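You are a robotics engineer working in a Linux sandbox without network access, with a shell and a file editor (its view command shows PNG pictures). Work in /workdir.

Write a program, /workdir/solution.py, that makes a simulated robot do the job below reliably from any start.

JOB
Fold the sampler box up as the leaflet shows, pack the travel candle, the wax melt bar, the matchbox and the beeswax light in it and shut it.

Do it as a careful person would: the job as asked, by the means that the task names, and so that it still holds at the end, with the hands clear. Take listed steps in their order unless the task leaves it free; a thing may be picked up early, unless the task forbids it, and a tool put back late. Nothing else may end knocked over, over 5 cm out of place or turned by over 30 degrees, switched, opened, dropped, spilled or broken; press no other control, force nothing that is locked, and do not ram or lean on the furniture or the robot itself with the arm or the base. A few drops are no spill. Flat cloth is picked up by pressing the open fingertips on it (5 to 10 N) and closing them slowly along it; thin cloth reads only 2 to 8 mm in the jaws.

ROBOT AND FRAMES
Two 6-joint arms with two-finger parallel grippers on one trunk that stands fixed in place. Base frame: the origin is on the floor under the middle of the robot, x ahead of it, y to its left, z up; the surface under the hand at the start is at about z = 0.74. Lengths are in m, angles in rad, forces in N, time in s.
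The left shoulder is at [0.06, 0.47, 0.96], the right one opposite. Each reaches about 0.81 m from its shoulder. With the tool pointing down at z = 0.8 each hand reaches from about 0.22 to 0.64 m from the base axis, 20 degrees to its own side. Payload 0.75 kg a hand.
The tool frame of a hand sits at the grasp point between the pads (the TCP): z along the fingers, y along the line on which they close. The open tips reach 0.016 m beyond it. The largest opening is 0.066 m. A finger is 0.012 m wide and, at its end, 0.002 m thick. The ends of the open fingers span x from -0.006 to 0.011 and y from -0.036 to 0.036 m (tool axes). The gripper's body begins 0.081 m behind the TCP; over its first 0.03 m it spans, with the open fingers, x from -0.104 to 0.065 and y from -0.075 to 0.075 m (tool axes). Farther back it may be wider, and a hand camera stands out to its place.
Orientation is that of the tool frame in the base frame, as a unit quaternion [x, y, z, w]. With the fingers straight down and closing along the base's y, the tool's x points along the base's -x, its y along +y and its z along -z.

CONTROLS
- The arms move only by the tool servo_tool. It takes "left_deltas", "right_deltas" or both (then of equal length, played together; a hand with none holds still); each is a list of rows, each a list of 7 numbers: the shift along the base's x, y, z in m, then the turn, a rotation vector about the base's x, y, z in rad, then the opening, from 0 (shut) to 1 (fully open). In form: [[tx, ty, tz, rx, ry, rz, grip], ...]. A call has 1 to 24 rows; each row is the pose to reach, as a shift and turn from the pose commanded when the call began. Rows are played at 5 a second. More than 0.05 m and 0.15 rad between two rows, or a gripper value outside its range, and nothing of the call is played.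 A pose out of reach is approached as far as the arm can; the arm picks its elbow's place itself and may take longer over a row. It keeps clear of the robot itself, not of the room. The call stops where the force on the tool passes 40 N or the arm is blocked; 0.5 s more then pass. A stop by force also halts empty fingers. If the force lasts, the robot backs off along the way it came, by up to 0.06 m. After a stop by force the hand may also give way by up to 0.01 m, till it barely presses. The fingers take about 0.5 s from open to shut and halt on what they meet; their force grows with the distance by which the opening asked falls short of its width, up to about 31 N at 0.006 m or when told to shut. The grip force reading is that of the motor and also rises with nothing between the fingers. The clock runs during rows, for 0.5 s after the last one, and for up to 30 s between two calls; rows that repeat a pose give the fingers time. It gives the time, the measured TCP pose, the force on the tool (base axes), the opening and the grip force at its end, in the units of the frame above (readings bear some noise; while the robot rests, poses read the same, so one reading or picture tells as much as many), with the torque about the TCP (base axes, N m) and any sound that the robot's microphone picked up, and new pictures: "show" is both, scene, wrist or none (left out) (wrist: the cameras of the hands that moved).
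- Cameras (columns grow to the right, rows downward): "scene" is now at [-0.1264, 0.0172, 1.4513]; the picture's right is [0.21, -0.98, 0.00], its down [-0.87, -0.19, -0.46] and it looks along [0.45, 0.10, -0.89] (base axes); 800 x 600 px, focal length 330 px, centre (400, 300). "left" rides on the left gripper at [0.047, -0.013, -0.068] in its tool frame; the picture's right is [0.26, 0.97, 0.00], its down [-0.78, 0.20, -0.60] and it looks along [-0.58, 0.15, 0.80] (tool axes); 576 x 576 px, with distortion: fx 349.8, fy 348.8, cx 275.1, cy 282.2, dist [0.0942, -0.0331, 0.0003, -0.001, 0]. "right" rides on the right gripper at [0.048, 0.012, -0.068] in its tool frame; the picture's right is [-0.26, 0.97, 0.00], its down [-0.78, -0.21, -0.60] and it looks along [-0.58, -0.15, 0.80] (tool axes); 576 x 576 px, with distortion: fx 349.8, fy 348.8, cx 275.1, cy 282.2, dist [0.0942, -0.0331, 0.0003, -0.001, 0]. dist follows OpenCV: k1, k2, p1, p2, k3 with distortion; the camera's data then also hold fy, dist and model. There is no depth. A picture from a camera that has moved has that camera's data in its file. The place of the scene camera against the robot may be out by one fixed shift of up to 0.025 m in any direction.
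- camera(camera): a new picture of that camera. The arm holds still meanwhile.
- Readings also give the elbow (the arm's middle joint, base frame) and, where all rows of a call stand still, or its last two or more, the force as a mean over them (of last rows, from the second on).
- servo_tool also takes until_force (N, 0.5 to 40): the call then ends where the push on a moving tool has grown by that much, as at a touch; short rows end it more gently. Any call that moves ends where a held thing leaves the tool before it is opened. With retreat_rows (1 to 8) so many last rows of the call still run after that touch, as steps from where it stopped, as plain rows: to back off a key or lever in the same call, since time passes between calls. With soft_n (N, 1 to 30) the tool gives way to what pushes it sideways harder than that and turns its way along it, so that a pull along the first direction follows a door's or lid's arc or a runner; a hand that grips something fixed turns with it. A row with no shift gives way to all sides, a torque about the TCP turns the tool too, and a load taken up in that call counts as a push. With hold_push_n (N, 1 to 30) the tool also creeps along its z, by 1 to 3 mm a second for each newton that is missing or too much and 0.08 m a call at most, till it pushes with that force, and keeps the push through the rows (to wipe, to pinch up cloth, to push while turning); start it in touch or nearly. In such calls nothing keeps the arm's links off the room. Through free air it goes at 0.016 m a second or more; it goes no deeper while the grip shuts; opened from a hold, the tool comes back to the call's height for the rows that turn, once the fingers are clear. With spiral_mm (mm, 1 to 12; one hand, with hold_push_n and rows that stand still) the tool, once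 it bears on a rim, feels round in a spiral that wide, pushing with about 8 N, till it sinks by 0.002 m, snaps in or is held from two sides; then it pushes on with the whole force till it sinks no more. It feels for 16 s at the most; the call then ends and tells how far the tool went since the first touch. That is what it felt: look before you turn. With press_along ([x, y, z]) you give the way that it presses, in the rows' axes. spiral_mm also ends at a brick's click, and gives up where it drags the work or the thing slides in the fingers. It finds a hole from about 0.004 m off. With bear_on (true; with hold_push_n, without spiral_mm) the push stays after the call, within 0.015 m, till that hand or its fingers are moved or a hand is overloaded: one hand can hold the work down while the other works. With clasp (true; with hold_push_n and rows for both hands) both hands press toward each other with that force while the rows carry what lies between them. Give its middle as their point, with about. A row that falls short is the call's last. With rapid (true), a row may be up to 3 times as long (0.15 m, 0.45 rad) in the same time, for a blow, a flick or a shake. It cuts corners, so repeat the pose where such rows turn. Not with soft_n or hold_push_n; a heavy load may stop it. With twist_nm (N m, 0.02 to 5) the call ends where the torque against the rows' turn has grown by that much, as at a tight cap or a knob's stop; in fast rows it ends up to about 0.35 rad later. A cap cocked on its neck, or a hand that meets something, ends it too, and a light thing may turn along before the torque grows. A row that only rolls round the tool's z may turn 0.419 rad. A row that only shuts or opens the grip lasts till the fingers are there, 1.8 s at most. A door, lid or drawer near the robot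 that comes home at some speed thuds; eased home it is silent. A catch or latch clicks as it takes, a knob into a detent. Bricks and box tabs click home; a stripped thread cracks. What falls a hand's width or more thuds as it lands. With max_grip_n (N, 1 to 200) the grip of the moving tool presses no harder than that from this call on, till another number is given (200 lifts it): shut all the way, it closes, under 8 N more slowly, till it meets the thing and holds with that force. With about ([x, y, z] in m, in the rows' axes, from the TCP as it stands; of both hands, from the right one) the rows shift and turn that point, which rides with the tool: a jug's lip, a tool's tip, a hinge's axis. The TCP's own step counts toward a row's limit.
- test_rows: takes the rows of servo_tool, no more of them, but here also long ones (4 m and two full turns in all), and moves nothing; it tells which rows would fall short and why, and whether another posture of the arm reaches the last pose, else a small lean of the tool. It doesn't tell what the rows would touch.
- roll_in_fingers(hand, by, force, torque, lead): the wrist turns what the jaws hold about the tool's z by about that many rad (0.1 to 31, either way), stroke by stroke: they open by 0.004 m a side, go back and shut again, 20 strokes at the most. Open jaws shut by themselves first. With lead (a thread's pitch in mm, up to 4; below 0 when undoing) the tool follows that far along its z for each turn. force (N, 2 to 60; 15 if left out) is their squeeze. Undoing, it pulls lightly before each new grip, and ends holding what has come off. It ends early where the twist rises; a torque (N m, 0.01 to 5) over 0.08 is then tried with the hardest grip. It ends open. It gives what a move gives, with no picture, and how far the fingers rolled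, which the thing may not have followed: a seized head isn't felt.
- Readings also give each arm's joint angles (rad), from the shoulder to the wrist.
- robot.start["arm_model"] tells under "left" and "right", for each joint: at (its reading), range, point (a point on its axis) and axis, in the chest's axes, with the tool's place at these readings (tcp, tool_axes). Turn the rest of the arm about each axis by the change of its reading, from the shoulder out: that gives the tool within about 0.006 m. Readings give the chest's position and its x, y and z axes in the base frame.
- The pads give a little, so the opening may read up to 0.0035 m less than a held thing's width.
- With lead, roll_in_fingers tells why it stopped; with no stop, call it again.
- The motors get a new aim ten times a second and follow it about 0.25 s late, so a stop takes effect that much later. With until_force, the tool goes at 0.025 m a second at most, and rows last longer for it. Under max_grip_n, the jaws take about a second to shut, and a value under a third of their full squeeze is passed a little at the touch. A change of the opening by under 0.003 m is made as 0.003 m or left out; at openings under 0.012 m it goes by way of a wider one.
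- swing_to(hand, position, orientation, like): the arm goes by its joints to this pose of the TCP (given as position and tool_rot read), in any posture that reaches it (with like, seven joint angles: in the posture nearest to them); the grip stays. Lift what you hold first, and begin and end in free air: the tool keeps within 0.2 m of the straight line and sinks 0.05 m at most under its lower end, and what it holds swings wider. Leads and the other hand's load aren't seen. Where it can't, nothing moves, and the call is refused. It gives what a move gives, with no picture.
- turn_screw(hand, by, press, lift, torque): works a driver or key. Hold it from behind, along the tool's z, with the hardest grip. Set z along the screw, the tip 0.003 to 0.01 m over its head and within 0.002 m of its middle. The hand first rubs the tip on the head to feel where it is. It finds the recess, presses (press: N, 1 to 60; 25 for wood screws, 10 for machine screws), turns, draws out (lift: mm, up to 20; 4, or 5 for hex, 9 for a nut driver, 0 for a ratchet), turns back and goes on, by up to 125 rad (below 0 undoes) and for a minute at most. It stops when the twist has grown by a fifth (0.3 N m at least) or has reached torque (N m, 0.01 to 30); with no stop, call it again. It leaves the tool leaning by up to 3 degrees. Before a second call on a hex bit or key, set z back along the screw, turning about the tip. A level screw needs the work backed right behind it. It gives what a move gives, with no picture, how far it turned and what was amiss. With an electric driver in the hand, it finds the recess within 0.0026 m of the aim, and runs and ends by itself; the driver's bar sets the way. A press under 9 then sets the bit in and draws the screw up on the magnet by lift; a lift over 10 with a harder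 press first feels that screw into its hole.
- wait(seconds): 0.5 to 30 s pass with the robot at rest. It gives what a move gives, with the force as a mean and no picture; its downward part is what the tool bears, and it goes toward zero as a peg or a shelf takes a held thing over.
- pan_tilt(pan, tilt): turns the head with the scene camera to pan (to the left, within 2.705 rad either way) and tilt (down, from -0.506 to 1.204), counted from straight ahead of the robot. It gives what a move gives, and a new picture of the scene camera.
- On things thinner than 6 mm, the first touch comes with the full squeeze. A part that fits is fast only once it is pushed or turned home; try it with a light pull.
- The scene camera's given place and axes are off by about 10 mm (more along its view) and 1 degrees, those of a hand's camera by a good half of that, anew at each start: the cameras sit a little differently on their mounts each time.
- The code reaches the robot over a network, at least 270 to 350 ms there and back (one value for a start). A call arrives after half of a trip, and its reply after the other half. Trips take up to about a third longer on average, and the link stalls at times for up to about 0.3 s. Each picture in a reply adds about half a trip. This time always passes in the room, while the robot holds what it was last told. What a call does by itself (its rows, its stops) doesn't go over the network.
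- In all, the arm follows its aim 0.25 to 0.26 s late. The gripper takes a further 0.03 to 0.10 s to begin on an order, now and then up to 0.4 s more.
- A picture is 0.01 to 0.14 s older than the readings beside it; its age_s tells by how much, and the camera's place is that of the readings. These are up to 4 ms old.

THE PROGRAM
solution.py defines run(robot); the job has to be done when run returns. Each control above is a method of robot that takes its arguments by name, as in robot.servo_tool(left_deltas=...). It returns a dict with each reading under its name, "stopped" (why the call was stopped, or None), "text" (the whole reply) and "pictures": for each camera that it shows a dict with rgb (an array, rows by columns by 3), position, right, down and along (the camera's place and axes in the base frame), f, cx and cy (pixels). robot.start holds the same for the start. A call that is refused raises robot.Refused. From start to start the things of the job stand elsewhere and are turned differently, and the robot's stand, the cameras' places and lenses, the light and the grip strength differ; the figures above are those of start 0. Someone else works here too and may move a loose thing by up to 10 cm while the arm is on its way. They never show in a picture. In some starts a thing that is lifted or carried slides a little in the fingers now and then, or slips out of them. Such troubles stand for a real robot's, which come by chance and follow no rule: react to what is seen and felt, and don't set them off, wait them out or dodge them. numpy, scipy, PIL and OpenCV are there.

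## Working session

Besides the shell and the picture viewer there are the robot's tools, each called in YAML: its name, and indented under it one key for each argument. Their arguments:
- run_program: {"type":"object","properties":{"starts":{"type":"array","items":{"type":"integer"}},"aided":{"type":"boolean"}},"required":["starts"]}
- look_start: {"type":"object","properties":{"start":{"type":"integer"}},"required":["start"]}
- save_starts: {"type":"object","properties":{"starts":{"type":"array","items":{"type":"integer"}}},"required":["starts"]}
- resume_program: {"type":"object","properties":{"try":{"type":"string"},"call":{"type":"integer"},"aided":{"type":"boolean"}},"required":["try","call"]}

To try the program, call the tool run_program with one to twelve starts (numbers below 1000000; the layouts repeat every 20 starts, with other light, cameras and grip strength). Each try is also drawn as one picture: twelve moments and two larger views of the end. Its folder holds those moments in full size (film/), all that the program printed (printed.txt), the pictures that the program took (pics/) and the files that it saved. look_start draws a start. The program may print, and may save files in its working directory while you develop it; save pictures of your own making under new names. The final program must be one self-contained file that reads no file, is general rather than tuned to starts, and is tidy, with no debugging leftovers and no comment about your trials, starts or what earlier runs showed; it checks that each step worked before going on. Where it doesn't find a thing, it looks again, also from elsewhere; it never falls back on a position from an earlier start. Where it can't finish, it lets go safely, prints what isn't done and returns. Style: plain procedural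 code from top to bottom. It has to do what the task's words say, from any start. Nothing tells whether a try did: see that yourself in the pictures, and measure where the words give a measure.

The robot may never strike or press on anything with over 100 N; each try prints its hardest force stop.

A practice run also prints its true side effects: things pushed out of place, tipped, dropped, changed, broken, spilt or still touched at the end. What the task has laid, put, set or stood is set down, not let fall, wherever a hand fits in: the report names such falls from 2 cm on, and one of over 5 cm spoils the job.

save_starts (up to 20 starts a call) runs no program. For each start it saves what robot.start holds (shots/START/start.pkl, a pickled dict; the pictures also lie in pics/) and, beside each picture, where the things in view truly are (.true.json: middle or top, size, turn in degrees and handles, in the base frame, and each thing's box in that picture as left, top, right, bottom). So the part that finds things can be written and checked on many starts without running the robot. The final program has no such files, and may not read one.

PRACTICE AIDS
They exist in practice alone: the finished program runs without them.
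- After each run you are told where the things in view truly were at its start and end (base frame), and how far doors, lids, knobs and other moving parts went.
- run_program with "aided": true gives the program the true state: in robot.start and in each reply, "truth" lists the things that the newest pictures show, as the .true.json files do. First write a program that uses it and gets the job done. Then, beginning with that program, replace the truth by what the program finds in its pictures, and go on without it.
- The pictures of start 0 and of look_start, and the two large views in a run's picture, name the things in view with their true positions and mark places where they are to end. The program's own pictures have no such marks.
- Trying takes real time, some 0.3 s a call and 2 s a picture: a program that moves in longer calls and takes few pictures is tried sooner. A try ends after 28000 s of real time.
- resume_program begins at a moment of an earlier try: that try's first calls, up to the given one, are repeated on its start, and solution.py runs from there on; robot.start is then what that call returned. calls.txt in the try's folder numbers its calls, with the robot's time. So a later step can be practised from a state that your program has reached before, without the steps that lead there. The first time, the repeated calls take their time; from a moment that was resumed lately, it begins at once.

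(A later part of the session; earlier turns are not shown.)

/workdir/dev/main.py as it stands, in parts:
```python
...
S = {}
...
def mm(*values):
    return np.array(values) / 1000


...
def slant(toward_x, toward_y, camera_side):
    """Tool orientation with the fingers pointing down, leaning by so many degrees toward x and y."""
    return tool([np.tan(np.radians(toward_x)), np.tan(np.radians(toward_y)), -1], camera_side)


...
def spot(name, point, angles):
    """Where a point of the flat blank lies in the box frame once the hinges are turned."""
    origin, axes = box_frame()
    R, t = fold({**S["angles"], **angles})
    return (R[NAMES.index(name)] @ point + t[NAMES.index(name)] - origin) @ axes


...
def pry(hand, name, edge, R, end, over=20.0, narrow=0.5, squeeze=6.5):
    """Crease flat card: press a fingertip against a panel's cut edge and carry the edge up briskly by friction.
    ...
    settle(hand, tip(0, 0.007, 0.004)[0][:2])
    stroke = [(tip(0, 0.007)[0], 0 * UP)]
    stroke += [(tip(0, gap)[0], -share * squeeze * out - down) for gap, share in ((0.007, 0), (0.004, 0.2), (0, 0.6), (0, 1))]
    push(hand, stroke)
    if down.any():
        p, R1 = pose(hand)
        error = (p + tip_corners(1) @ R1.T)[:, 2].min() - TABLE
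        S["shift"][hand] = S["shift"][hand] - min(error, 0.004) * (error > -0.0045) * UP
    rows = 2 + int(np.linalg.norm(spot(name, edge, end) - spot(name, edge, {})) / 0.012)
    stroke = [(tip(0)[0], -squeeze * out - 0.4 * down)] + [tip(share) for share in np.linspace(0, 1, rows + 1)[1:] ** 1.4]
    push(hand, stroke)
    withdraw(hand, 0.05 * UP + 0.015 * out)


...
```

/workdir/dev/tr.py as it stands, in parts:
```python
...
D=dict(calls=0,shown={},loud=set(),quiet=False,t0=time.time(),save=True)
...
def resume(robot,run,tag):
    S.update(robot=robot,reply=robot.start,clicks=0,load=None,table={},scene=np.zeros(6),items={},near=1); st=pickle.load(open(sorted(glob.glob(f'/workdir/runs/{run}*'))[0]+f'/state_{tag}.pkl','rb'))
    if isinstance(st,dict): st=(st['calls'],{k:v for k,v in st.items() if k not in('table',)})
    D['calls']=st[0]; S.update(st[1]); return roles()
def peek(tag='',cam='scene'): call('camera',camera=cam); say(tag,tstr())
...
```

```bash
cd /workdir; sed -n 1310,1720p dev/main.py; cat dev/tr.py; cat solution.py
```

```text
    drive({hand: [(p + z * UP, R) for z in (0.012, 0.006, 0.001, -0.004, -0.004)]}, touch=True)
    check_load()
    if pose(hand)[0][2] > p[2] + 0.009:
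        raise Failed(f"something is in the {name}'s way")
    S["load"], S["items"][name] = None, np.r_[p[:2], S["items"][name][2]]
    release(hand, 0.0105)


def free_spot(hand, name, nearest, farthest):
    """The next place where a thing is in nothing's way, within some distances from a hand's shoulder."""
    spots = np.array(list(product(np.arange(0.28, 0.62, 0.01), side_of(hand) * np.arange(0.1, 0.66, 0.01))))
    gaps = [on_map(S["room"], spots) + 0.01, on_map(S["busy"], spots) - 0.005]
    gaps += [np.linalg.norm(spots - place[:2], axis=1) - ITEMS[other]["radius"] - 0.005 for other, place in S["items"].items() if other != name]
    tight = np.maximum(0.025 + ITEMS[name]["radius"] - np.array(gaps), 0).sum(0)
    reach = np.linalg.norm(spots - shoulder(hand)[:2], axis=1)
    awkward = np.abs(reach - np.clip(reach, nearest, farthest))
    return spots[(np.linalg.norm(spots - S["items"][name][:2], axis=1) + 30 * (tight + awkward)).argmin()]


def put_aside():
    """Stand the held thing on a free spot, turned so that it is easy to take again."""
    hand, name, R = S["load"]["hand"], S["load"]["name"], S["load"]["R"]
    leaning = R[2, 2] > -0.995
    p = np.r_[free_spot(hand, name, *((0.55, 0.575) if leaning else (0.28, 0.55))), TABLE + GRASP_Z + 0.012 * abs(R[2, 1])]
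    away, facing = p - shoulder(hand), R[:, 2] if leaning else -R[:, 0]
    change = bearing(away) - bearing(facing)
    R = rot(change * UP) @ R
    S["items"][name][2] += change
    height = CARRY_Z if S["angles"] else 0.055
    travel(hand, (np.r_[p[:2], TABLE + height], R), None, height)
    set_down(p, R)


def slot(name, height):
    """The tool's pose over a thing's place in the box."""
    origin, axes = box_frame()
    return origin + axes @ [-S["near"] * SLOTS[name][0], -S["near"] * SLOTS[name][1], height], axes @ slant(0, 0, S["near"] * X)


def is_packed(name):
    origin, axes = box_frame()
    return np.all(np.abs((S["items"][name][:2] - origin[:2]) @ axes[:2, :2]) < (0.073, 0.063))


# ---------------------------------------------------------------- the job

HEAD_TILT, TRIES = 1.0, 4
# Where the box stands for each part of the work: ahead of the robot, and toward the hand at its front wall.
SIDES_AT, FRONT_AT, WINGS_AT, PACKING_AT = (0.415, 0.075), (0.415, -0.025), (0.405, 0.135), (0.39, 0.0)


def roles():
    """The hand at the front wall, the hand at the lid, and the way along the box's x toward the robot."""
    return HANDS[S["near"] < 0], HANDS[S["near"] > 0], S["near"]


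def station(place):
    return np.array([place[0], place[1] * S["near"], np.pi * (S["near"] > 0)])


def angle_of(name):
    return S["angles"].get(name, 0.0)


def scene_box():
    """A view of the scene camera with the hands out of its way, and the box's place in it."""
    step_aside()
    for _ in range(2):
        view = scene_view()
        place, score = find_box(view, S["box"], 0.15, 40) if S["angles"] else find_box(view, np.array([0.43, 0, 0]), 0.3, 180)
        if score > 0.4:
            return view, place
    raise Failed("the box is not seen")


def find_blank():
    """Find the flat blank, and set both hands and the scene camera right by it."""
    S["scene"] = np.zeros(6)
    call("pan_tilt", pan=0.0, tilt=HEAD_TILT)
    S["box"] = first = scene_box()[1]
    S["near"] = 1 if np.cos(first[2]) < 0 else -1
    seen = []
    for hand, way in zip(roles(), (-1, 1)):
        for height in (0.145, 0.11, 0.18):
            p, R = at(np.array([0, way * 0.195, height]), slant(0, 0, way * Y))
            away = (p - shoulder(hand)) * [1, 1, 0]
            travel(hand, (p - unit(away) * max(np.linalg.norm(away) - 0.54, 0), R), 1)
            if look(hand, first=True):
                break
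        else:
            raise Failed(f"the {hand} camera does not show the blank")
        origin, axes = box_frame()
        seen.append(((pose(hand)[0] - origin) @ axes, pose(hand)[0], S["box"][2]))
    view, second = scene_box()
    if np.abs((second - first) * [1, 1, 0.2]).max() > 0.012:
        raise Failed("the blank has moved")
    local, measured, yaws = [np.array(part) for part in zip(*seen)]
    yaw = bearing(measured[1] - measured[0]) - bearing(local[1] - local[0])
    offsets = (measured - local @ rot(yaw * UP).T) * [1, 1, 0]
    S["box"] = np.r_[offsets.mean(0)[:2], yaw]
    for hand, offset, own_yaw in zip(roles(), offsets, yaws):
        S["shift"][hand] = S["shift"][hand] + offsets.mean(0) - offset
        S["twist"][hand] = rot(wrap(yaw - own_yaw) * UP) @ S["twist"][hand]
    S["scene"] = fit_box(view, {}, (), np.r_[0, 0, 0, S["box"][:2] - second[:2], 0], (0.01, 0.01, 0.07, 0.02, 0.02, 0.015), (8, 6, 4, 3, 2, 2))[0]
    view = corrected(view, S["scene"])
    survey(view, ITEMS)
    S["room"] = map_room(view)
    change = way_to(station(SIDES_AT))
    S["busy"] = clearance(footprint(box_parts(), [S["box"] + share * change for share in shares(change)] + [station(FRONT_AT)]))


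def clear_away(name):
    """Move a thing aside where it lies in the way of the folding."""
    if on_map(S["busy"], S["items"][name]) < ITEMS[name]["radius"] + 0.012:
        hand = hand_for(name)
        pick(hand, name)
        put_aside()
        if spy(hand, name, 0.05) is None:
            raise Failed(f"the {name} is not where it was put")


def bring(place):
    """Slide the box to where the next step is within reach of both hands."""
    (f, b, n), target = roles(), station(place)
    for near_enough in (0.011, 0.011, 0.014, 0.018, 0.022):
        if angle_of("inner") > 75:
            hand, point, R = f, mm(75 * n, -70, 135), slant(0, 0, n * X)
        elif angle_of(("side", n)) > 75:
            hand, point, R = b, mm(50 * n, 90, 115), slant(0, -5, Y)
        else:
            hand, point, R = f, mm(0, -120, 90), slant(0, 10, -Y)
        make_way(b if hand == f else f)
        watch(hand, point, R)
        if np.abs(way_to(target) * [1, 1, 0.2]).max() < near_enough:
            return
        if angle_of("inner") > 75:
            carry(f, "front", mm(0, -112, 0), n * X, target)
        elif angle_of(("side", n)) > 75:
            carry(b, ("side", n), mm(124 * n, 40, 0), Y, target)
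        else:
            drag({b: (mm(0, 200, 2.8), slant(0, -10, Y)), f: (mm(0, -120, 2.8), R)}, target)
    raise Failed("the box does not slide to its place")


def crease(hand, name, edge, R, view, end=80.0, over=20.0):
    """Pry a flat panel up till it stays high enough for a finger to get behind it."""
    for _ in range(7):
        watch(hand, *view, unknown={name: (0, 110)})
        if angle_of(name) >= 28:
            return
        pry(hand, name, edge, R, {name: end}, over, 0.5, 8.5 if angle_of(name) < 4 else 6.5)
    raise Failed(f"the panel {name} does not lift")


def bend(hand, name, edge, R, view, wanted, end, press):
    """Bend a creased panel over, farther and harder each time, till it springs back no more than to the wanted angle."""
    for more in (0, 4, 8):
        if angle_of(name) < wanted:
            sweep(hand, name, edge, R, end + more, press * (1 + more / 16), 4)
            watch(hand, *view, unknown={name: (20, 120)})
    if angle_of(name) < wanted - 4:
        raise Failed(f"the panel {name} does not stay up")


def raise_sides():
    f, b, n = roles()
    near, near_edge, near_R = ("side", n), mm(136 * n, 25, 0), slant(-8 * n, -18, Y)
    far, far_edge, far_R = ("side", -n), mm(-136 * n, -15, 0), slant(8 * n, 25, -Y)
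    near_view, far_view = (mm(105 * n, 100, 80), near_R), (mm(-105 * n, -90, 80), far_R)
    bring(SIDES_AT)
    if angle_of(far) < 28:
        park(f)
        hold(b, mm(30 * n, 35, 2.8), lean(90 + 10 * n, -28), 13)
        crease(f, far, far_edge, far_R, far_view)
        park(f)
        let_go()
    if angle_of(near) < 82:
        park(b)
        hold(f, mm(-45 * n, -12, 2.8), lean(270, -33), 12)
        crease(b, near, near_edge, near_R, near_view)
        bend(b, near, near_edge, near_R, near_view, 84, 143, 14)
        park(b)
        let_go()
    park(f)
    hold(b, mm(30 * n, 35, 2.8), lean(90 + 10 * n, -28), 10)
    crease(f, far, far_edge, far_R, far_view)
    bend(f, far, far_edge, slant(0, 25, -Y), far_view, 84, 143, 14)
    park(f)
    let_go()
    park(b)


def fold_ears(end):
    f, b, n = roles()
    hand, holder, way = (f, b, -1) if end == "front" else (b, f, 1)
    ears, sides = [(end + " ear", s) for s in (n, -n)], [("side", s) for s in (n, -n)]
    view = mm(0, 135 * way, 115), slant(0, 0, way * Y)
    bring(SIDES_AT if end == "front" else FRONT_AT)
    park(hand)
    hold(holder, mm(0, 190 if end == "front" else -160, 2.8), lean(90 * way, 20), 10)
    watch(hand, *view, unknown={ear: (-50, 110) for ear in ears}, free=sides)
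    for ear in ears:
        for angle in (152, 158, 162):
            if angle_of(ear) < 79:
                swing_ear(hand, ear, angle)
                watch(hand, *view, unknown={ear: (0, 110)}, free=sides)
        if angle_of(ear) < 74:
            raise Failed(f"the {end} ears do not stay in")
    park(hand)
    let_go()
    park(holder)


def roll_front():
    f, b, n = roles()
    edge, R = mm(0, -185.8, 0), slant(0, 8, n * X)
    view = mm(83 * n, -135, 100), slant(-15 * n, 0, n * X)
    bring(FRONT_AT)
    park(f)
    hold(b, mm(0, 35, 2.8), lean(90, -34), 13, 0.35)
    for _ in range(8):
        watch(f, *view, unknown={"front": (0, 90), "top": (0, 130)}, free=["inner"])
        if angle_of("front") > 38 and angle_of("top") + angle_of("inner") > 52:
            break
        if angle_of("front") > 15:
            raise_front(f)
        elif spot("inner", edge, {})[2] < 0.005:
            pry(f, "inner", edge, R, dict(front=5, top=22, inner=13), 12, 1)
        else:
            pry(f, "inner", edge, R, dict(front=60, top=16, inner=10), 0, 1, 5.5)
    else:
        raise Failed("the front wall does not come up")
    S["clicks"] = 0
    roll(f)
    park(b)
    if not S["clicks"]:
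        raise Failed("the inner wall's tabs have not clicked home")
    S["angles"].update(front=90.0, top=88.0, inner=91.0)
    watch(f, mm(0, -76, 110), slant(0, 0, -Y))
    seat(f)


def fold_wings():
    f, b, n = roles()
    bring(WINGS_AT)
    if angle_of(("wing", n)) < 88:
        park(f)
        hold(b, mm(-45 * n, 235, 2.8), lean(90, -30), 14)
        edge, R = mm(123.3 * n, 205, 0), slant(-8 * n, 20, -Y)
        view = mm(95 * n, 130, 90), R
        crease(f, ("wing", n), edge, R, view)
        bend(f, ("wing", n), edge, R, view, 88, 156, 1)
        park(f)
        let_go()
    park(b)
    hold(f, mm(30 * n, 195, 2.8), lean(270, -32), 15, 0.6)
    edge, view = mm(-10 * n, 324.9, 0), (mm(-20 * n, 370, 80), slant(0, -25, Y))
    crease(b, "flap", edge, slant(0, -10, n * X), view, 70, 0)
    bend(b, "flap", edge, slant(0, -30, n * X), view, 58, 112, 0)
    edge, R = mm(-123.3 * n, 235, 0), slant(8 * n, -25, Y)
    view = mm(-95 * n, 310, 80), R
    crease(b, ("wing", -n), edge, R, view)
    bend(b, ("wing", -n), edge, slant(0, -28, Y), view, 88, 150, 1)
    park(b)
    let_go()
    park(f)


def pack(name):
    if is_packed(name):
        return
    hand = hand_for(name)
    bring(PACKING_AT)
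    make_way(*HANDS)
    for _ in range(3):
        pick(hand, name)
        if S["load"]["R"][2, 2] < -0.995 and S["load"]["width"] == ITEMS[name]["grips"][0][1]:
            break
        put_aside()
    else:
        raise Failed(f"the {name} cannot be taken upright")
    travel(hand, slot(name, CARRY_Z), None, CARRY_Z)
    check_load()
    if not look(hand):
        raise Failed("the box is not seen")
    settle(hand, slot(name, CARRY_Z), 0.002)
    set_down(*slot(name, CARD + GRASP_Z))
    if spy(hand, name, 0.04) is None or not is_packed(name):
        raise Failed(f"the {name} is not seen in the box")


def raise_lid():
    f, b, n = roles()
    view = mm(115 * n, 220, 175), slant(-15 * n, -10, n * X)
    bring(PACKING_AT)
    for _ in range(3):
        park(f)
        watch(b, *view, unknown={"back": (0, 90), "lid": (0, 60)}, height=0.19)
        if spot("lid", mm(0, 283.5, 0), {})[2] > 0.035:
            return
        watch(f, mm(60 * n, -20, 120), slant(0, 20, Y))
        clamp(f, ("side", n), mm(128 * n, 30, 0), Y, 30, 10)
        watch(b, mm(30 * n, 300, 120), slant(-15 * n, -10, n * X), free=["flap"])
        lift_lid(b)
        unclamp(f)
    raise Failed("the lid does not come up")


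def lower_lid():
    f, b, n = roles()
    start = angle_of("back") + 0.75 * angle_of("lid")
    watch(f, mm(60 * n, -80, 120), slant(0, 20, Y))
    clamp(f, ("side", n), mm(128 * n, -45, 0), Y, 40, 10)
    travel(b, lid_tip(start, 0.06), 0, 0.19)
    settle(b, lid_tip(start, 0.01), 0.003)
    push(b, [(lid_tip(angle), polar(Y, angle + 90)) for angle in np.linspace(start, 115, 20)])
    unclamp(f)
    park(f)
    push(b, [(lid_tip(angle), polar(Y, angle + 90)) for angle in np.linspace(115, 166, 14)])
    call("wait", seconds=3)
    push(b, [(lid_tip(angle), 0 * UP) for angle in np.linspace(166, 135, 8)])
    withdraw(b, mm(0, 70, 30))
    S["angles"].update(back=87.0, lid=65.0)


def tuck_flap():
    f, b, n = roles()
    R, view = lean(90, 42), mm(0, -145, 90)

    def tip(total, flap, gap=0.0):
        point = spot("flap", np.array([0, FLAP_Y + 0.02, -gap]), {"lid": total - angle_of("back"), "flap": flap})
        return at(point - 0.0066 * UP, R, 0.5, Y)

    travel(b, at(mm(0, 110, 25), lean(-90, 30), 0.6, -Y), 0.6)
    push(b, [(at(mm(0, y, 25), lean(-90, 30), 0.6, -Y), 0 * UP) for y in (100, 92, 86, 82, 80, 80)])
    watch(f, view, R, unknown={"lid": (30, 95), "flap": (40, 110)})
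    total, flap = angle_of("back") + angle_of("lid"), angle_of("flap")
    travel(f, tip(total, flap, 0.025), 0.5, 0.09)
    settle(f, tip(total, flap, 0.008), 0.002)
    keys = np.array([(total, flap), (min(total, 156) / 2 + 78, 92), (162, 104), (169, 104)])
    steps = np.vstack([np.linspace(a, b, 4, endpoint=False) for a, b in zip(keys, keys[1:])] + [keys[-1:]] * 2)
    push(f, [(tip(*step), min(k / 2, 1.5) * Y) for k, step in enumerate(steps)])
    withdraw(f, mm(0, -40, 12))
    withdraw(b, mm(0, 40, 30))
    park(b)


def press_lid():
    f, b, n = roles()
    R = lean(90, 15)
    travel(f, at(mm(0, -55, 110), R, 0.6), 0.6, 0.13)
    push(f, [(at(mm(0, -55, z), R, 0.6), -force * UP) for z, force in ((100, 0), (88, 0), (76, 1), (64, 2), (52, 3), (52, 6), (52, 6))])
    call("wait", seconds=2)
    withdraw(f, 0.06 * UP)


def recover():
    """Put down what is held, take both hands off the box and find everything again."""
    S["holding"] = {}
    if S["load"] and holds(S["load"]["hand"], S["load"]["width"]):
        drive({S["load"]["hand"]: [pose(S["load"]["hand"])]})
        put_aside()
    S["load"] = None
    for hand in HANDS:
        release(hand, 0.014)
    if "room" in S:
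        view, S["box"] = scene_box()
        survey(view, [name for name in ITEMS if name not in S["items"] or not is_packed(name)])


def attempt(robot, step, *arguments):
    """Do a step, starting it afresh where it fails; tells whether it got done."""
    for tries in range(TRIES):
        try:
            if tries:
                recover()
            step(*arguments)
            return True
        except (Failed, robot.Refused) as trouble:
            print(f"{step.__name__.replace('_', ' ')}: {trouble}")
    return False


STEPS = [("finding the blank and the things", find_blank),
         *[(f"moving the {name} out of the way", clear_away, name) for name in SLOTS],
         ("raising the sides", raise_sides),
         ("folding in the front ears", fold_ears, "front"),
         ("folding in the back ears", fold_ears, "back"),
         ("rolling the front wall", roll_front),
         ("folding the lid's wings and flap", fold_wings),
         *[(f"packing the {name}", pack, name) for name in SLOTS],
         ("raising the lid", raise_lid),
         ("lowering the lid", lower_lid)]


def run(robot):
    begin(robot)
    for index, (_, *step) in enumerate(STEPS):
        if not attempt(robot, *step):
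            attempt(robot, recover)
            print("Not done:", ", ".join(entry[0] for entry in STEPS[index:]))
            return
    attempt(robot, step_aside)
    print("The box is folded, packed and shut.")
"""dev only: tracing wrappers round main.py"""
import sys,os,glob,pickle,time,traceback
import main as M
from main import *
def short(n): return n if isinstance(n,str) else n[0].replace('front ','f').replace('back ','b')+('+' if n[1]>0 else '-')
TRUE={'front':'front wall','top':'wall top','inner':'inner wall','back':'back wall','lid':'lid','flap':'lid flap'}
for s,w in ((1,'right'),(-1,'left')):
    TRUE.update({('side',s):w+' side',('front ear',s):w+' front ear',('back ear',s):w+' back ear',('wing',s):w+' lid wing'})
D=dict(calls=0,shown={},loud=set(),quiet=False,t0=time.time(),save=True)
def fm(v,n=1): return '('+' '.join(f'{a:.{n}f}' for a in v)+')'
def truth(): return {x['name'].replace('sampler box ',''):x for x in S['reply'].get('truth',[])}
def true_angles(): t=truth(); return {k:t[v]['now'] for k,v in TRUE.items() if v in t}
def true_box(): t=truth().get('sampler box'); return t and np.r_[t['centre'][:2],np.radians(t['yaw'])]
def tstr():
    t=truth()
    if not t: return ''
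    A=true_angles(); s=' '.join(f'{short(k)}={v:.0f}' for k,v in A.items() if abs(D['shown'].get(k,0)-v)>1.5); D['shown'].update({k:v for k,v in A.items() if abs(D['shown'].get(k,0)-v)>1.5})
    b=t.get('sampler box')
    if b:
        now=np.r_[np.array(b['centre'])*1000-[0,0,741],b['yaw']]
        if np.abs(wrap(now-D.get('box',0),360)).max()>2 or b['tilt']: s+=f" box={fm(now,0)}"+(f" tilt={b['tilt']}" if b['tilt'] else ''); D['box']=now
    return s and 'T:'+s
def inbox(p): o,B=box_frame(); return fm((p-o)@B*1000,0)
def say(*a): print(f"#{D['calls']}",*a,flush=True,file=None if D.get('print') else open('trace.txt','a'))
M.print=lambda *a:(print(*a),say(*a))
def caller(k=2): f=sys._getframe(k); return f.f_code.co_name
O={k:getattr(M,k) for k in('call','read_box','fit_box','push','find_item','find_box','attempt','fit_mount','shut_fingers')}
def call(name,**a):
    r=O['call'](name,**a); D['calls']+=1
    for l in r['text'].split('\n'):
        if 'heard' in l: say(l[:60])
    if name=='servo_tool':
        for h in HANDS:
            F=np.array(r[h+'_contact_force']); m=np.linalg.norm(F); D.setdefault('log',[]).append((D['calls'],h,S['command'][h],joints(h),F,np.array(r[h+'_moment']),S['side'][h],S['goal'][h]))
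            if m>D.get('force',30):
                f=sys._getframe(1)
                while f.f_back and f.f_code.co_name in('drive','push','settle','travel','shut_fingers'): f=f.f_back
                say('F',h[0],f'{m:.0f}',fm(F,0),f'{f.f_code.co_name}:{f.f_lineno}',*([fm((pose(h)[0]-S['holding'][h][0][0])*1000),fm(S['side'][h],0)] if h in S['holding'] else []))
    if r.get('stopped') and name=='servo_tool': say('STOP',r['stopped'][:70])
    return r
def fit_box(view,*a): D['fit']=r=O['fit_box'](view,*a); return r
def draw(view,x,angles,tag):
    im=(255*(view['rgb'][:,:,::-1]/255.)**0.8).astype(np.uint8).copy()
    cv2.drawContours(im,cv2.findContours(view['arm'].astype(np.uint8),cv2.RETR_LIST,cv2.CHAIN_APPROX_NONE)[0],-1,(255,0,255),1)
    e=visible_edges(corrected(view,x),angles)
    for u,c in zip(e['pixel'],e['crease']): cv2.circle(im,tuple(u.round().astype(int)),1,(255,128,0) if c else (0,200,0),-1)
    cv2.imwrite(f"fit{tag}.jpg",im)
def read_box(hand,view,unknown=None,free=(),first=False):
    box,A=S['box'].copy(),dict(S['angles']); t0=time.time(); ok=O['read_box'](hand,view,unknown,free,first); x,angles,counts=D['fit']; names=list(unknown or {})+list(free); TA=true_angles()
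    if not D['quiet'] or not ok or names:
        say(f"look {hand[0]} {share_found(counts):.2f}"+('' if ok else ' FAILED'),f"r={fm(np.degrees(x[:3]),0)} d={fm(x[3:6]*1000,0)}",
          ' '.join(f"{short(k)}={angles.get(k,0):.0f}"+(f"/{TA[k]:.0f}" if k in TA else '')+(f"[{counts[family([k]),0].sum():.0f}]" if counts[family([k]),0].sum()<20 else '') for k in names),
          (D['shown'].update({k:TA[k] for k in names if k in TA}) or tstr()),f'{time.time()-t0:.0f}s'*(time.time()-t0>4))
    save(D['calls'])
    new=S['box']; S['box']=box; tag=f"{D['calls']:04d}{hand[0]}"; draw(view,x,angles,tag); S['box']=new
    keep={k:v for k,v in view.items() if k in('rgb','p','R','focal','centre','dist','tcp')}; keep['arm']=view['arm'].astype(np.uint8); keep['table']=S['table'].get(hand)
    os.makedirs('views',exist_ok=True); pickle.dump((keep,A,box,names,TA,true_box(),unknown),open(f"views/{tag}.pkl",'wb'))
    return ok
def rep(h,tag=''):
    r=S['reply']; p,R=pose(h)
    say(tag,h[0],f"tip={inbox(p+R@[0.003,0,0.016])} miss={fm((p-goal(h)[0])@box_frame()[1]*1000,0)} F={fm(np.array(r[h+'_contact_force'])@box_frame()[1],0)} w={r[h+'_width']*1000:.0f}",tstr())
def push(hand,stroke,**o):
    who=caller()
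    if who not in D['loud']: return O['push'](hand,stroke,**o)
    n=D.get('chunk',99)
    for k in range(0,len(stroke),n):
        O['push'](hand,stroke[k:k+n],**o); r=S['reply']; O['call']('camera',camera=D.get('camera',hand)); D['calls']+=1; rep(hand,who)
def find_item(view,name,guess,reach):
    p=O['find_item'](view,name,guess,reach); t=truth().get(name); e=''
    if t and p is not None: e='err '+fm((p[:2]-t['centre'][:2])*1000,0)+f" {np.degrees(wrap(p[2]-np.radians(t['yaw']),np.radians(ITEMS[name]['period']))):.0f}"
    if p is None or not D['quiet']: say('spy',name.split()[-1],p is not None and fm(p[:2]*1000,0),e)
    return p
def find_box(view,*a):
    p,s=O['find_box'](view,*a); say(f'find_box {s:.2f}',fm(p*[1000,1000,57.3],0),tstr()); return p,s
def fit_mount(*a):
    r=O['fit_mount'](*a); say(f'mount {r[1]:.2f}'); return r
def save(tag):
    pickle.dump((D['calls'],{k:(v.astype(np.float16) if k in('room','busy') else v) for k,v in S.items() if k not in('robot','reply')}),open(f"state_{tag}.pkl",'wb'))
def attempt(robot,step,*a):
    save(D['calls']); say('==',step.__name__,*a,f"t={S['reply']['time']:.0f} real={time.time()-D['t0']:.0f}"); return O['attempt'](robot,step,*a)
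for k in O: setattr(M,k,globals().get(k) if k!='shut_fingers' else O[k])
def resume(robot,run,tag):
    S.update(robot=robot,reply=robot.start,clicks=0,load=None,table={},scene=np.zeros(6),items={},near=1); st=pickle.load(open(sorted(glob.glob(f'/workdir/runs/{run}*'))[0]+f'/state_{tag}.pkl','rb'))
    if isinstance(st,dict): st=(st['calls'],{k:v for k,v in st.items() if k not in('table',)})
    D['calls']=st[0]; S.update(st[1]); return roles()
def peek(tag='',cam='scene'): call('camera',camera=cam); say(tag,tstr())
def sync(): call('camera',camera='scene'); S['angles'].update(true_angles())
def mark(tag): save(tag); say('saved',tag)
def steps(robot,first,last=99):
    for _,*st in M.STEPS[first:last]:
        if not attempt(robot,*st): return False
    return True
def guarded(fn):
    def run(robot):
        try: fn(robot)
        except Exception as e: print('ERR',repr(e),[f'{t.name}:{t.lineno}' for t in traceback.extract_tb(e.__traceback__)][1:7])
        mark('z'); pickle.dump(D.get('log'),open('log.pkl','wb'))
    return run
import sys; sys.path.insert(0,'/workdir/dev')
from tr import *
@guarded
def run(robot):
    f,b,n=resume(robot,'093_start0','152'); D.update(print=True)
    near, near_edge, near_R = ("side", n), mm(136 * n, 25, 0), slant(-8 * n, -18, Y)
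    old=M.call
    def c(name,**a):
        if name=='servo_tool' and len(a.get('left_deltas',[]))>7:
            for l,r in zip(a['left_deltas'],a['right_deltas']): print(fm(np.array(l[:6])*1000,0),fm(np.array(r[:6])*1000,0))
            r=old(name,**a); print(r['text'][:900]); return r
        return old(name,**a)
    M.call=c
    pry(b,near,near_edge,near_R,{near:80.0},20,0.5,6.5); peek()
```

```bash
cd /workdir; python - <<'E'
import re
s=open('dev/main.py').read()
s=s.replace("rows = 2 + int(np.linalg.norm(spot(name, edge, end) - spot(name, edge, {})) / 0.012)","rows = 2 + int(np.linalg.norm(spot(name, edge, end) - spot(name, edge, {})) / (0.012 if height < 0.004 else 0.005))")
open('dev/main.py','w').write(s)
E
cat > solution.py <<'E'
import sys; sys.path.insert(0,'/workdir/dev')
from tr import *
@guarded
def run(robot):
    f,b,n=resume(robot,'093_start0','152'); D.update(print=True,force=25)
    near, near_edge, near_R = ("side", n), mm(136 * n, 25, 0), slant(-8 * n, -18, Y)
    print(S['angles'])
    pry(b,near,near_edge,near_R,{near:80.0},20,0.5,6.5); peek()
E
cat runs/093_start18/trace.txt | sed -n 1,200p | cut -c1-170 | tail -90
```

```text
cat: runs/093_start18/trace.txt: No such file or directory
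```

resume_program:
  try: "093_start0"
  call: 152
  aided: true

```text
start 0: the program ran to its end; ended at 301 s after 9 calls; force stops 0; side effects: sampler is still touched; picture: runs/095_start0/film.png
truly, at the start (base frame, m): sampler box middle [0.471, 0.061, 0.741], turned -177.0 degrees; travel candle middle [0.411, -0.321, 0.75], turned 121.0 degrees; sampler box inside top [0.471, 0.06, 0.743], turned -177.0 degrees; wax melt bar middle [0.516, -0.34, 0.749], turned 89.0 degrees; matchbox middle [0.609, -0.269, 0.748], turned -123.0 degrees; beeswax light middle [0.419, 0.372, 0.749], turned -26.0 degrees; sampler box right front ear middle [0.354, 0.163, 0.741], turned to -0.0 degrees (shut 90.0, open 0.0); sampler box right side middle [0.36, 0.055, 0.741], turned to 0.0 degrees (shut 90.0, open 0.0); sampler box right lid wing middle [0.382, -0.154, 0.741], turned to 0.0 degrees (shut 90.0, open 0.0); sampler box front wall middle [0.465, 0.168, 0.741], turned to -0.0 degrees (shut 90.0, open 0.0); sampler box wall top middle [0.463, 0.195, 0.741], turned to -0.0 degrees (shut 90.0, open 0.0); sampler box lid flap middle [0.487, -0.242, 0.741], turned to 0.0 degrees (shut 90.0, open 0.0); sampler box inner wall middle [0.461, 0.223, 0.741], turned to 0.0 degrees (shut 90.0, open 0.0); sampler box right back ear middle [0.366, -0.05, 0.741], turned to 0.0 degrees (shut 90.0, open 0.0); sampler box lid middle [0.482, -0.146, 0.741], turned to 0.0 degrees (shut 90.0, open 0.0); sampler box back wall middle [0.476, -0.045, 0.741], turned to -0.0 degrees (shut 90.0, open 0.0)
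truly, at the end (base frame, m): sampler box middle [0.421, 0.082, 0.741], turned -177.0 degrees; travel candle middle [0.407, -0.408, 0.75], turned 100.0 degrees; sampler box inside top [0.421, 0.08, 0.743], turned -177.0 degrees; wax melt bar middle [0.551, -0.368, 0.749], turned 13.0 degrees; beeswax light middle [0.419, 0.372, 0.749], turned -26.0 degrees; sampler box left side middle [0.528, 0.087, 0.756], turned to 34.7 degrees (shut 90.0, open 0.0); sampler box right side middle [0.316, 0.077, 0.757], turned to 39.1 degrees (shut 90.0, open 0.0); sampler box front wall middle [0.416, 0.188, 0.742], turned to 0.1 degrees (shut 90.0, open 0.0); sampler box left front ear middle [0.522, 0.195, 0.755], turned to -0.1 degrees (shut 90.0, open 0.0); sampler box right back ear middle [0.321, -0.029, 0.757], turned to 0.2 degrees (shut 90.0, open 0.0); sampler box wall top middle [0.414, 0.216, 0.742], turned to 0.4 degrees (shut 90.0, open 0.0); sampler box back wall middle [0.426, -0.024, 0.742], turned to 0.1 degrees (shut 90.0, open 0.0); sampler box left back ear middle [0.533, -0.018, 0.755], turned to 0.1 degrees (shut 90.0, open 0.0); sampler box inner wall middle [0.413, 0.243, 0.742], turned to -0.1 degrees (shut 90.0, open 0.0); sampler box right front ear middle [0.31, 0.184, 0.757], turned to -0.0 degrees (shut 90.0, open 0.0); sampler box right lid wing middle [0.331, -0.133, 0.742], turned to 0.1 degrees (shut 90.0, open 0.0)
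truly, parts that move: sampler box right front ear turns from 90 (shut) to 0 (open) degrees: -0 at the start, -0 to -0 on the way, -0 at the end; sampler box right side turns from 90 (shut) to 0 (open) degrees: 0 at the start, 0 to 79.3 on the way, 39.1 at the end; sampler box right lid wing turns from 90 (shut) to 0 (open) degrees: 0 at the start, 0 to 0.1 on the way, 0.1 at the end; sampler box front wall turns from 90 (shut) to 0 (open) degrees: -0 at the start, -0 to 0.1 on the way, 0.1 at the end; sampler box wall top turns from 90 (shut) to 0 (open) degrees: -0 at the start, -0 to 0.4 on the way, 0.4 at the end; sampler box lid flap turns from 90 (shut) to 0 (open) degrees: 0 at the start, 0 to 0 on the way, 0 at the end; sampler box inner wall turns from 90 (shut) to 0 (open) degrees: 0 at the start, -0.1 to 0 on the way, -0.1 at the end; sampler box right back ear turns from 90 (shut) to 0 (open) degrees: 0 at the start, 0 to 0.2 on the way, 0.2 at the end
{('side', -1): np.float64(33.50580128099276), ('side', 1): np.float64(10.5147201019057)}
#158 F l 26 (16 -6 20) pry:951 (0.0 2.0 1.2) (-1 1 1 -1 -1 -1)
#161  T:side+=39 side-=35 box=(421 82 0 -177)
#161 saved z
```

```bash
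cd /workdir; for s in 1 4 18; do echo == $s; grep -v '^$' runs/093_start$s/printed.txt | cut -c1-190 | awk '/raise_sides/{p=1} p' | head -120; done
```

```text
== 1
#34 == raise_sides t=66 real=80
#36 look r 0.97 r=(-0 0 -0) d=(1 2 2)   
#38 look l 0.99 r=(0 -0 0) d=(-2 -3 0)   
#43 look r 0.98 r=(-0 0 0) d=(3 1 0)   
#54 look r 0.23 FAILED r=(1 1 -0) d=(-3 -11 -6)  T: box=(447 -83 1 11) 
#54 find_box 0.64 (441 -63 10) 
#54 look r 0.83 r=(-0 0 -2) d=(-6 15 -1)   
#56 look l 1.00 r=(0 -0 1) d=(-8 1 -1)   
#62 look r 0.94 r=(0 -0 -1) d=(1 1 1)   
#69 look r 0.94 r=(-0 0 -4) d=(-19 3 -0)  T: box=(430 -80 1 4) 
#71 look l 0.99 r=(0 0 1) d=(-6 -3 0)   
#76 look r 0.93 r=(0 -0 -1) d=(-0 1 -0)   
#86 look r 0.94 r=(-0 0 -1) d=(-8 1 -0)  T: box=(422 -81 1 2) 
#90 look l 1.00 r=(0 -0 2) d=(-7 -5 -1)   
#97 look r 1.00 r=(0 -0 -1) d=(6 -1 3) side+=0/0  
#106 look r 0.99 r=(0 -0 0) d=(-0 -2 -0) side+=10/10 T: box=(422 -78 0 1) 
#116 look r 0.90 r=(-0 -0 1) d=(2 -5 2) side+=36/38  
#123 look r 0.88 r=(-1 0 -0) d=(-0 8 1)   
#130 look l 0.99 r=(-1 0 1) d=(-12 -10 4) side-=-0/0  
#138 look l 0.98 r=(-0 -0 1) d=(-2 -1 1) side-=6/6  
#145 STOP stopped in row 9 (right hand): the force on the tool passed its limit 
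raise sides: the move was stopped: stopped in row 9 (right hand): the force on the tool passed its limit at 40 N (the readings are from after the stop); the commanded pose is now the measure
#149 find_box 0.93 (430 -74 -1) T: box=(427 -79 1 0)
#149 spy bar (393 -395) err (-5 3) -1
#149 spy matchbox (568 -366) err (-0 -1) -5
#149 spy candle (314 -316) err (-3 7) -0
#149 spy light (479 416) err (9 7) -12
#151 look r 0.89 r=(0 0 -1) d=(3 3 -5)  T:side-=26 
#155 look r 0.91 r=(-0 -0 0) d=(1 2 5)   
#162 look l 0.96 r=(0 0 1) d=(-10 -7 1) side-=25/25  
#171 look l 0.98 r=(0 -0 -0) d=(-0 0 -0) side-=38/39  
#179 look l 0.51 r=(-0 0 1) d=(1 -2 -2) side-=91/84 T:bear-=-10 
#186 look l 0.59 r=(0 0 1) d=(7 2 0)  T:fear-=-10 
#193 look r 1.00 r=(1 -0 -4) d=(-7 -5 -2) side+=36/37  
#202 look r 0.63 r=(0 0 2) d=(6 -0 1) side+=90/90 T:fear+=-37 bear+=-37 box=(423 -81 0 -2) 
#206 == fold_ears front t=403 real=516
#208 look l 0.62 r=(-0 0 0) d=(-1 0 -4)   
#211 look l 0.67 r=(1 -0 0) d=(2 -2 -4)   
#218 look r 0.82 r=(-0 1 -1) d=(-8 7 -6) fear-=-10/-10 fear+=-37 side-=83 side+=90  
#230 look r 0.82 r=(0 -0 1) d=(7 -1 -0) fear-=78/80 side-=81 side+=90 T: box=(416 -78 1 -3) 
#241 look r 0.82 r=(-0 0 0) d=(3 -1 0) fear-=84/87 side-=81 side+=90  
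fold ears: the right hand cannot reach [ 0.481 -0.123  0.781]
#249 find_box 0.92 (415 -72 -4) 
#249 spy bar (393 -395) err (-5 3) -1
#249 spy matchbox (568 -366) err (-0 -1) -5
#249 spy candle (314 -316) err (-3 7) -0
#249 spy light (479 416) err (9 7) -12
#251 look l 0.69 r=(-1 -1 -0) d=(-2 -0 6)  T:side+=88 
#259 look l 0.83 r=(-0 0 0) d=(3 -0 0)  T:side-=81 box=(409 -81 1 1) 
#262 look l 0.88 r=(1 -1 -0) d=(2 1 -2)   
#269 look r 0.82 r=(0 0 -1) d=(-3 4 -0) fear-=84/87 fear+=-37 side-=78 side+=87  
fold ears: the right hand cannot reach [ 0.478 -0.122  0.781]
 end
#273 saved z
== 4
#41 == raise_sides t=74 real=95
#43 look l 0.97 r=(-0 0 -0) d=(-3 -0 -4)   
#45 look r 1.00 r=(-0 -0 -0) d=(6 -1 1)   
#49 look l 0.99 r=(-0 0 0) d=(-7 1 0)   
#58 look l 0.98 r=(-1 -1 2) d=(-16 -11 -0)  T: box=(420 89 1 177) 
#60 look r 0.99 r=(-0 -1 -1) d=(8 2 -0)   
#64 look l 0.98 r=(0 0 1) d=(-11 -2 0)   
#74 look l 0.97 r=(-0 0 -0) d=(-1 0 0)  T: box=(411 78 1 179) 
#78 look r 0.99 r=(-0 0 -1) d=(6 3 4)   
#85 look l 0.99 r=(1 0 1) d=(-10 1 -4) side-=1/0  
#95 look l 0.98 r=(0 0 1) d=(-4 5 1) side-=9/9 T: box=(415 73 0 178) 
#103 look l 0.93 r=(0 0 -0) d=(1 -0 1) side-=36/37  
#110 look l 0.96 r=(-1 -0 -1) d=(-1 -2 -0)   
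#117 look r 1.00 r=(-0 0 -1) d=(8 3 -3) side+=-0/0  
#124 look r 0.94 r=(-0 0 -1) d=(-4 -1 1) side+=37/38  
#135 look r 0.83 r=(0 -0 0) d=(2 0 -1) side+=83/82 T:bear+=-4 
#144 look r 0.74 r=(-0 0 -0) d=(-1 -1 1) side+=85/86 T:bear+=-9 box=(416 76 0 180) 
#151 look r 0.71 r=(0 -1 0) d=(0 7 5)  T:fear+=-9 
#158 look l 0.98 r=(1 0 2) d=(-12 -2 0) side-=37/37  
#169 look l 0.84 r=(0 0 0) d=(1 1 -0) side-=86/86 T:fear-=-22 bear-=-22 
#173 == fold_ears front t=332 real=428
#175 look r 0.69 r=(0 1 -1) d=(3 4 -7)   
#178 look r 0.64 r=(0 -0 -1) d=(12 3 -2)   
#185 look l 0.81 r=(-1 -1 1) d=(-17 -5 5) fear+=-9/-9 fear-=-22 side+=85 side-=85 T: box=(415 73 1 179) 
#195 look l 0.81 r=(0 -0 1) d=(-6 4 0) fear+=80/82 side+=85 side-=85 T: box=(418 69 1 179) 
#208 look l 0.79 r=(0 -0 0) d=(-1 -0 0) fear-=85/87 side+=83 side-=86  
#211 == fold_ears back t=422 real=564
#213 look r 0.82 r=(-0 -0 -0) d=(-2 4 4)   
#222 look r 0.85 r=(0 -0 0) d=(5 -0 -2)  T:side+=83 box=(411 -22 1 179) 
#225 look l 0.72 r=(0 1 1) d=(-10 -3 -4)   
#231 look r 0.92 r=(0 -0 -0) d=(7 3 -2) bear+=-9/-9 bear-=-22/-22 side+=82 side-=86  
#241 look r 0.91 r=(0 0 1) d=(7 -1 0) bear+=82/82 side+=85 side-=86 T: box=(406 -20 1 178) 
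#252 look r 0.92 r=(-0 -0 1) d=(6 0 -0) bear-=87/87 side+=85 side-=87 T: box=(402 -20 1 177) 
#255 == roll_front t=527 real=702
#257 look r 0.91 r=(-0 0 -0) d=(-1 -2 2)  T:side+=86 
#267 look r 0.91 r=(-0 0 0) d=(1 -2 0)  T: box=(413 -21 1 179) 
#271 look r 0.77 r=(-0 -0 -1) d=(8 -2 4)   
#278 look l 0.35 FAILED r=(-0 0 -2) d=(-1 -4 7) front=31/0 top=1/-0 inner=-1 T:bear+=65 side-=92 bear-=76 box=(417 -20 0 179) 
#278 find_box 0.27 (418 -9 -179) 
#278 look l 0.83 r=(-1 -1 1) d=(-5 -1 7) front=1/0 top=-1/-0 inner=2  
#288 look l 0.88 r=(-0 0 0) d=(0 3 4) front=3/0 top=-5/0 inner=3/0  
#295 look l 0.87 r=(-0 0 -0) d=(1 1 4) front=2/-0 top=-3/2 inner=3/-0 T:side-=90 
#302 look l 0.90 r=(0 0 -0) d=(0 -0 4) front=-0/0 top=5/5 inner=1/-0 T:side-=87 
#312 look l 0.87 r=(-0 -0 -0) d=(0 1 3) front=25/25 top=7/6 inner=0/1  
#317 STOP stopped in row 6 (left hand): the force on the tool passed its limit a
roll front: the move was stopped: stopped in row 6 (left hand): the force on the tool passed its limit at 50 N (the readings are from after the stop); the commanded pose is now the measured 
#321 find_box 0.81 (423 -27 -180) T:top=37 inner=15 bear-=71
#321 spy bar (568 -397) err (6 -6) 2
#321 spy matchbox (365 -422) err (6 -9) -3
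#321 spy candle (606 -301) err (4 -4) -0
#321 spy light (447 405) err (3 1) -15
#323 look r 0.53 r=(-1 0 -2) d=(3 2 -3)  T:front=50 side-=82 
#327 look r 0.86 r=(-0 -0 -1) d=(5 -4 2)   
#333 look l 0.44 FAILED r=(-1 -0 -5) d=(-6 6 -1) front=30/50 top=74/37 inner=0/15  
#333 find_box 0.21 (449 -32 -159) 
#333 look l 0.34 FAILED r=(-0 -0 3) d=(5 -8 0) front=-1/50 top=114/37 inner=-1/15  
#335 look l 0.51 r=(-1 -0 -4) d=(-4 2 -2) front=43/50 top=63 inner=-6/15  
#339 F l 37 (-19 24 22) go:1068
#340 F l 37 (-21 22 22) go:1068
#343 STOP stopped in row 4 (left hand): the held thing left the tool; the comman
roll front: the inner wall's tabs have not clicked home
 end
#353 saved z
== 18
#21 == raise_sides t=42 real=48
#23 look l 0.99 r=(1 0 0) d=(4 1 -0)   
#25 look r 1.00 r=(-1 -0 -1) d=(1 -3 1)   
#29 look l 0.99 r=(0 0 1) d=(-7 3 -1)   
#37 look l 0.99 r=(-1 -0 1) d=(5 3 1)  T: box=(404 75 1 179) 
#41 look r 1.00 r=(-0 1 1) d=(5 -2 9)   
#47 look l 0.99 r=(-1 -0 -2) d=(-2 0 6) side-=1/0  
#54 look l 0.99 r=(-0 0 0) d=(-6 6 2) side-=8/8 T: box=(410 69 0 179) 
#61 look l 0.91 r=(-0 -0 -1) d=(3 5 3) side-=28/29  
#68 look l 0.91 r=(0 0 -0) d=(0 -0 0) side-=33/34  
#75 look l 0.96 r=(0 0 0) d=(7 -6 -4)   
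#82 look r 0.98 r=(-1 0 1) d=(4 -13 -8) side+=1/0 T: box=(407 72 0 179) 
#89 look r 0.96 r=(0 0 -0) d=(-4 -1 1) side+=5/5  
#96 look r 0.98 r=(-0 0 0) d=(-4 -2 1) side+=31/32 T: box=(413 75 0 179) 
#106 look r 0.60 r=(0 0 -1) d=(-0 1 -0) side+=85/84 T:bear+=-8 
#113 look r 0.82 r=(0 0 2) d=(2 -6 4)  T:fear+=-8 
#120 look l 0.97 r=(-0 -0 -2) d=(-4 12 3) side-=33/34  
#131 look l 0.84 r=(0 -0 -0) d=(-0 7 2) side-=86/83 T:fear-=-8 bear-=-8 
#135 == fold_ears front t=270 real=354
#137 look r 0.65 r=(1 0 2) d=(5 -7 -9)   
#140 look r 0.68 r=(1 -1 -1) d=(11 2 1)   
#147 look l 0.84 r=(2 0 1) d=(-16 -3 -9) fear+=-8/-8 fear-=-8 side+=82 side-=82 T: box=(410 74 1 180) 
#157 look l 0.85 r=(-0 -0 -0) d=(3 -1 -0) fear+=76/78 side+=82 side-=82  
#166 look l 0.82 r=(0 -0 -0) d=(3 -1 0) fear+=80/82 side+=82 side-=82 T: box=(405 75 1 -179) 
#179 look l 0.81 r=(-0 0 0) d=(-1 0 -0) fear-=86/88 side+=82 side-=83  
#182 == fold_ears back t=388 real=532
#184 look r 0.74 r=(-1 1 2) d=(-1 -0 0)   
#192 look r 0.83 r=(0 -0 -0) d=(-0 2 0)  T:side+=82 box=(412 -21 1 180) 
#195 look l 0.77 r=(-1 0 -1) d=(4 -2 2)   
#200 look r 0.93 r=(1 -1 2) d=(2 -1 -1) bear+=-8/-8 bear-=-8/-8 side+=81 side-=83  
#210 look r 0.94 r=(-0 -0 0) d=(3 -1 -1) bear+=81/81 side+=83 side-=83 T: box=(409 -19 1 179) 
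#223 look r 0.92 r=(0 0 -0) d=(1 -0 0) bear-=86/85 side+=84 side-=83  
#226 == roll_front t=494 real=680
#228 look r 0.90 r=(-0 0 -0) d=(0 -0 1)  T:side+=84 
#232 look r 0.61 r=(-1 -0 -1) d=(-3 7 -14)   
#239 look l 0.87 r=(-0 -1 2) d=(-4 7 -7) front=-4/0 top=4/-0 inner=-2/0 T:bear-=72 box=(423 -20 0 180) 
#246 look l 0.87 r=(-0 0 -0) d=(4 -4 -1) front=-5/0 top=3/-0 inner=-0/0 T: box=(419 -16 0 180) 
#253 look l 0.86 r=(-0 -0 -0) d=(0 1 -3) front=-5/0 top=3/-0 inner=-0/0  
#260 look l 0.88 r=(-0 -0 -0) d=(1 -1 -2) front=-5/0 top=2/-0 inner=-0/0  
#270 look l 0.88 r=(-0 0 -0) d=(1 1 -3) front=-5/0 top=2/-0 inner=1/0  
#277 look l 0.85 r=(-0 -0 -0) d=(1 1 -3) front=-5/0 top=2/-0 inner=-0/0  
#284 look l 0.87 r=(-0 -0 -0) d=(1 0 -2) front=-5/0 top=2/-0 inner=0/0  
#294 look l 0.87 r=(-0 -0 -0) d=(-0 1 -1) front=-5/0 top=2/-0 inner=1/0  
roll front: the front wall does not come up
#303 find_box 0.94 (419 -19 -179) T:bear+=76 box=(412 -13 1 -179)
#303 spy bar (666 -256) err (9 -4) 0
#303 spy matchbox (561 -367) err (10 -7) 0
#303 spy candle (312 -382) err (9 -5) -0
#303 spy light (553 281) err (3 -3) 25
#305 look r 0.65 r=(-1 1 0) d=(6 4 15)  T:side+=81 side-=82 bear-=68 
#309 look r 0.55 r=(-0 -0 -2) d=(-5 4 -17)   
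#314 look l 0.79 r=(-0 -0 2) d=(3 3 -2) front=0/-0 top=-6/-0 inner=4/-0 T:side-=92 bear-=60 box=(417 -12 2 -178) tilt=1 
#321 look l 0.82 r=(0 0 -0) d=(0 2 -2) front=-4/0 top=1/0 inner=1/-0 T:side-=84 bear-=68 
#328 look l 0.84 r=(0 -0 0) d=(-1 2 -2) front=-4/0 top=2/-0 inner=-0/0 T: box=(418 -16 0 -178) 
#335 look l 0.83 r=(0 0 1) d=(-1 1 -2) front=-4/0 top=1/-0 inner=0/0  
#342 look l 0.84 r=(0 0 0) d=(-1 2 -2) front=-4/0 top=1/-0 inner=1/0 T: box=(418 -21 0 -179) 
#349 look l 0.82 r=(-0 0 -0) d=(1 9 -2) front=-4/0 top=2/-0 inner=-0/0 T:bear+=78 box=(417 -29 0 -179) 
#356 look l 0.83 r=(-0 -0 0) d=(-1 3 -3) front=-4/0 top=1/-0 inner=0/0 T: box=(417 -32 0 -179) 
#363 look l 0.82 r=(0 0 0) d=(-1 -0 -2) front=-4/0 top=1/-0 inner=1/0  
roll front: the front wall does not come up
 end
#368 saved z
```

```bash
cd /workdir; cat dev/t37.py; cat dev/mont.py; ls runs/093_start18/views | wc -l; ls runs/093_start4/views | wc -l; ls -d runs/*/views | wc -l; df -h /workdir | tail -1
```

```text
import sys; sys.path.insert(0,'/workdir/dev')
import main as M,pickle,glob,time
from main import *
def load(f):
    keep,A,box,names,TA,tb,unknown=pickle.load(open(f,'rb')); v=dict(keep); rgb=cv2.GaussianBlur(v['rgb'].astype(np.float32),(0,0),0.7)
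    v.update(light=np.log(rgb.mean(2)+12),grey=rgb.mean(2),arm=v['arm'].astype(np.float32)); S.update(table={'c':v['table']},angles=dict(A),box=box.copy(),shift={'c':np.zeros(3)},twist={'c':np.eye(3)}); add_tones(v,'c'); return v,A,box,TA,tb,unknown
if __name__=='__main__':
  rng=np.random.default_rng(0)
  for f in sorted(glob.glob('/workdir/runs/092*/views/000[57]*')+glob.glob('/workdir/runs/086*/views/000[57]*')):
    v,A,box,TA,tb,_=load(f); S['box']=tb.copy(); R=(40,30,30,22,22,15,10,6,4,3,2)
    x,a,c=fit_box(v,{},(),np.zeros(6),LOOSE,R); s0=share_found(c); v0=corrected(v,x); v0['tcp']=v['tcp']+x[3:6]; out=[]
    t0=time.time()
    for k in range(12):
        e=np.r_[np.radians(7)*unit(rng.normal(size=3)),rng.normal(size=3)*[0.015,0.015,0.006]]; w=corrected(v0,e); w['tcp']=v0['tcp']+e[3:]
        S['box']=tb.copy(); s=share_found(fit_box(w,{},(),np.zeros(6),LOOSE,R)[2]); o=f'{s:.2f}'
        if s<0.8:
            S['box']=find_box(w,tb,0.12,16)[0]; o+=f'>{share_found(fit_box(w,{},(),np.zeros(6),LOOSE,R)[2]):.2f}'
        out.append(o)
    print(f[14:25],f[-9:-4],f'{s0:.2f}',np.degrees(x[:3]).round(1),(x[3:]*1000).round(),*out,f'{(time.time()-t0)/12:.1f}s')
import sys,glob,cv2,numpy as np
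# usage: mont.py rundir(or 'last') cols scale names...
d=sys.argv[1]
if d=='last': d=sorted(glob.glob('/workdir/runs/*'))[-1]
elif not d.startswith('/'): d=glob.glob('/workdir/runs/'+d+'*')[0]
cols=int(sys.argv[2]); sc=float(sys.argv[3]); names=sys.argv[4:]
fs=[]
for n in names:
    if n.startswith('last'):
        fs+=sorted(glob.glob(d+'/pics/*.png'))[-int(n[4:]):]
    else: fs+=sorted(glob.glob(d+'/pics/'+n+'*.png')) or sorted(glob.glob(d+'/'+n+'*.png')) or sorted(glob.glob(d+'/'+n+'*.jpg'))
ims=[]
for f in fs:
    im=cv2.imread(f)
    if im.shape[:2]==(600,800): im=im[100:484,208:592]
    im=cv2.resize(im,(576,576),interpolation=cv2.INTER_CUBIC)
    im=(255*(im/255.)**0.75).astype(np.uint8)
    im=cv2.resize(im,None,fx=sc,fy=sc,interpolation=cv2.INTER_AREA if sc<1 else cv2.INTER_CUBIC)
    cv2.putText(im,f.split('/')[-1][:-4],(4,16),0,0.55,(0,255,255),2); ims.append(im)
while len(ims)%cols: ims.append(ims[0]*0)
cv2.imwrite('/workdir/pics/m.png',np.vstack([np.hstack(ims[r:r+cols]) for r in range(0,len(ims),cols)]))
51
44
72
/dev/vda        252G  3.7G   78G   5% /
```

```bash
cd /workdir; python dev/mont.py 093_start18 3 0.85 fit0137 fit0228 fit0232 fit0239 fit0246 fit0309
```

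```text
(no output)
```

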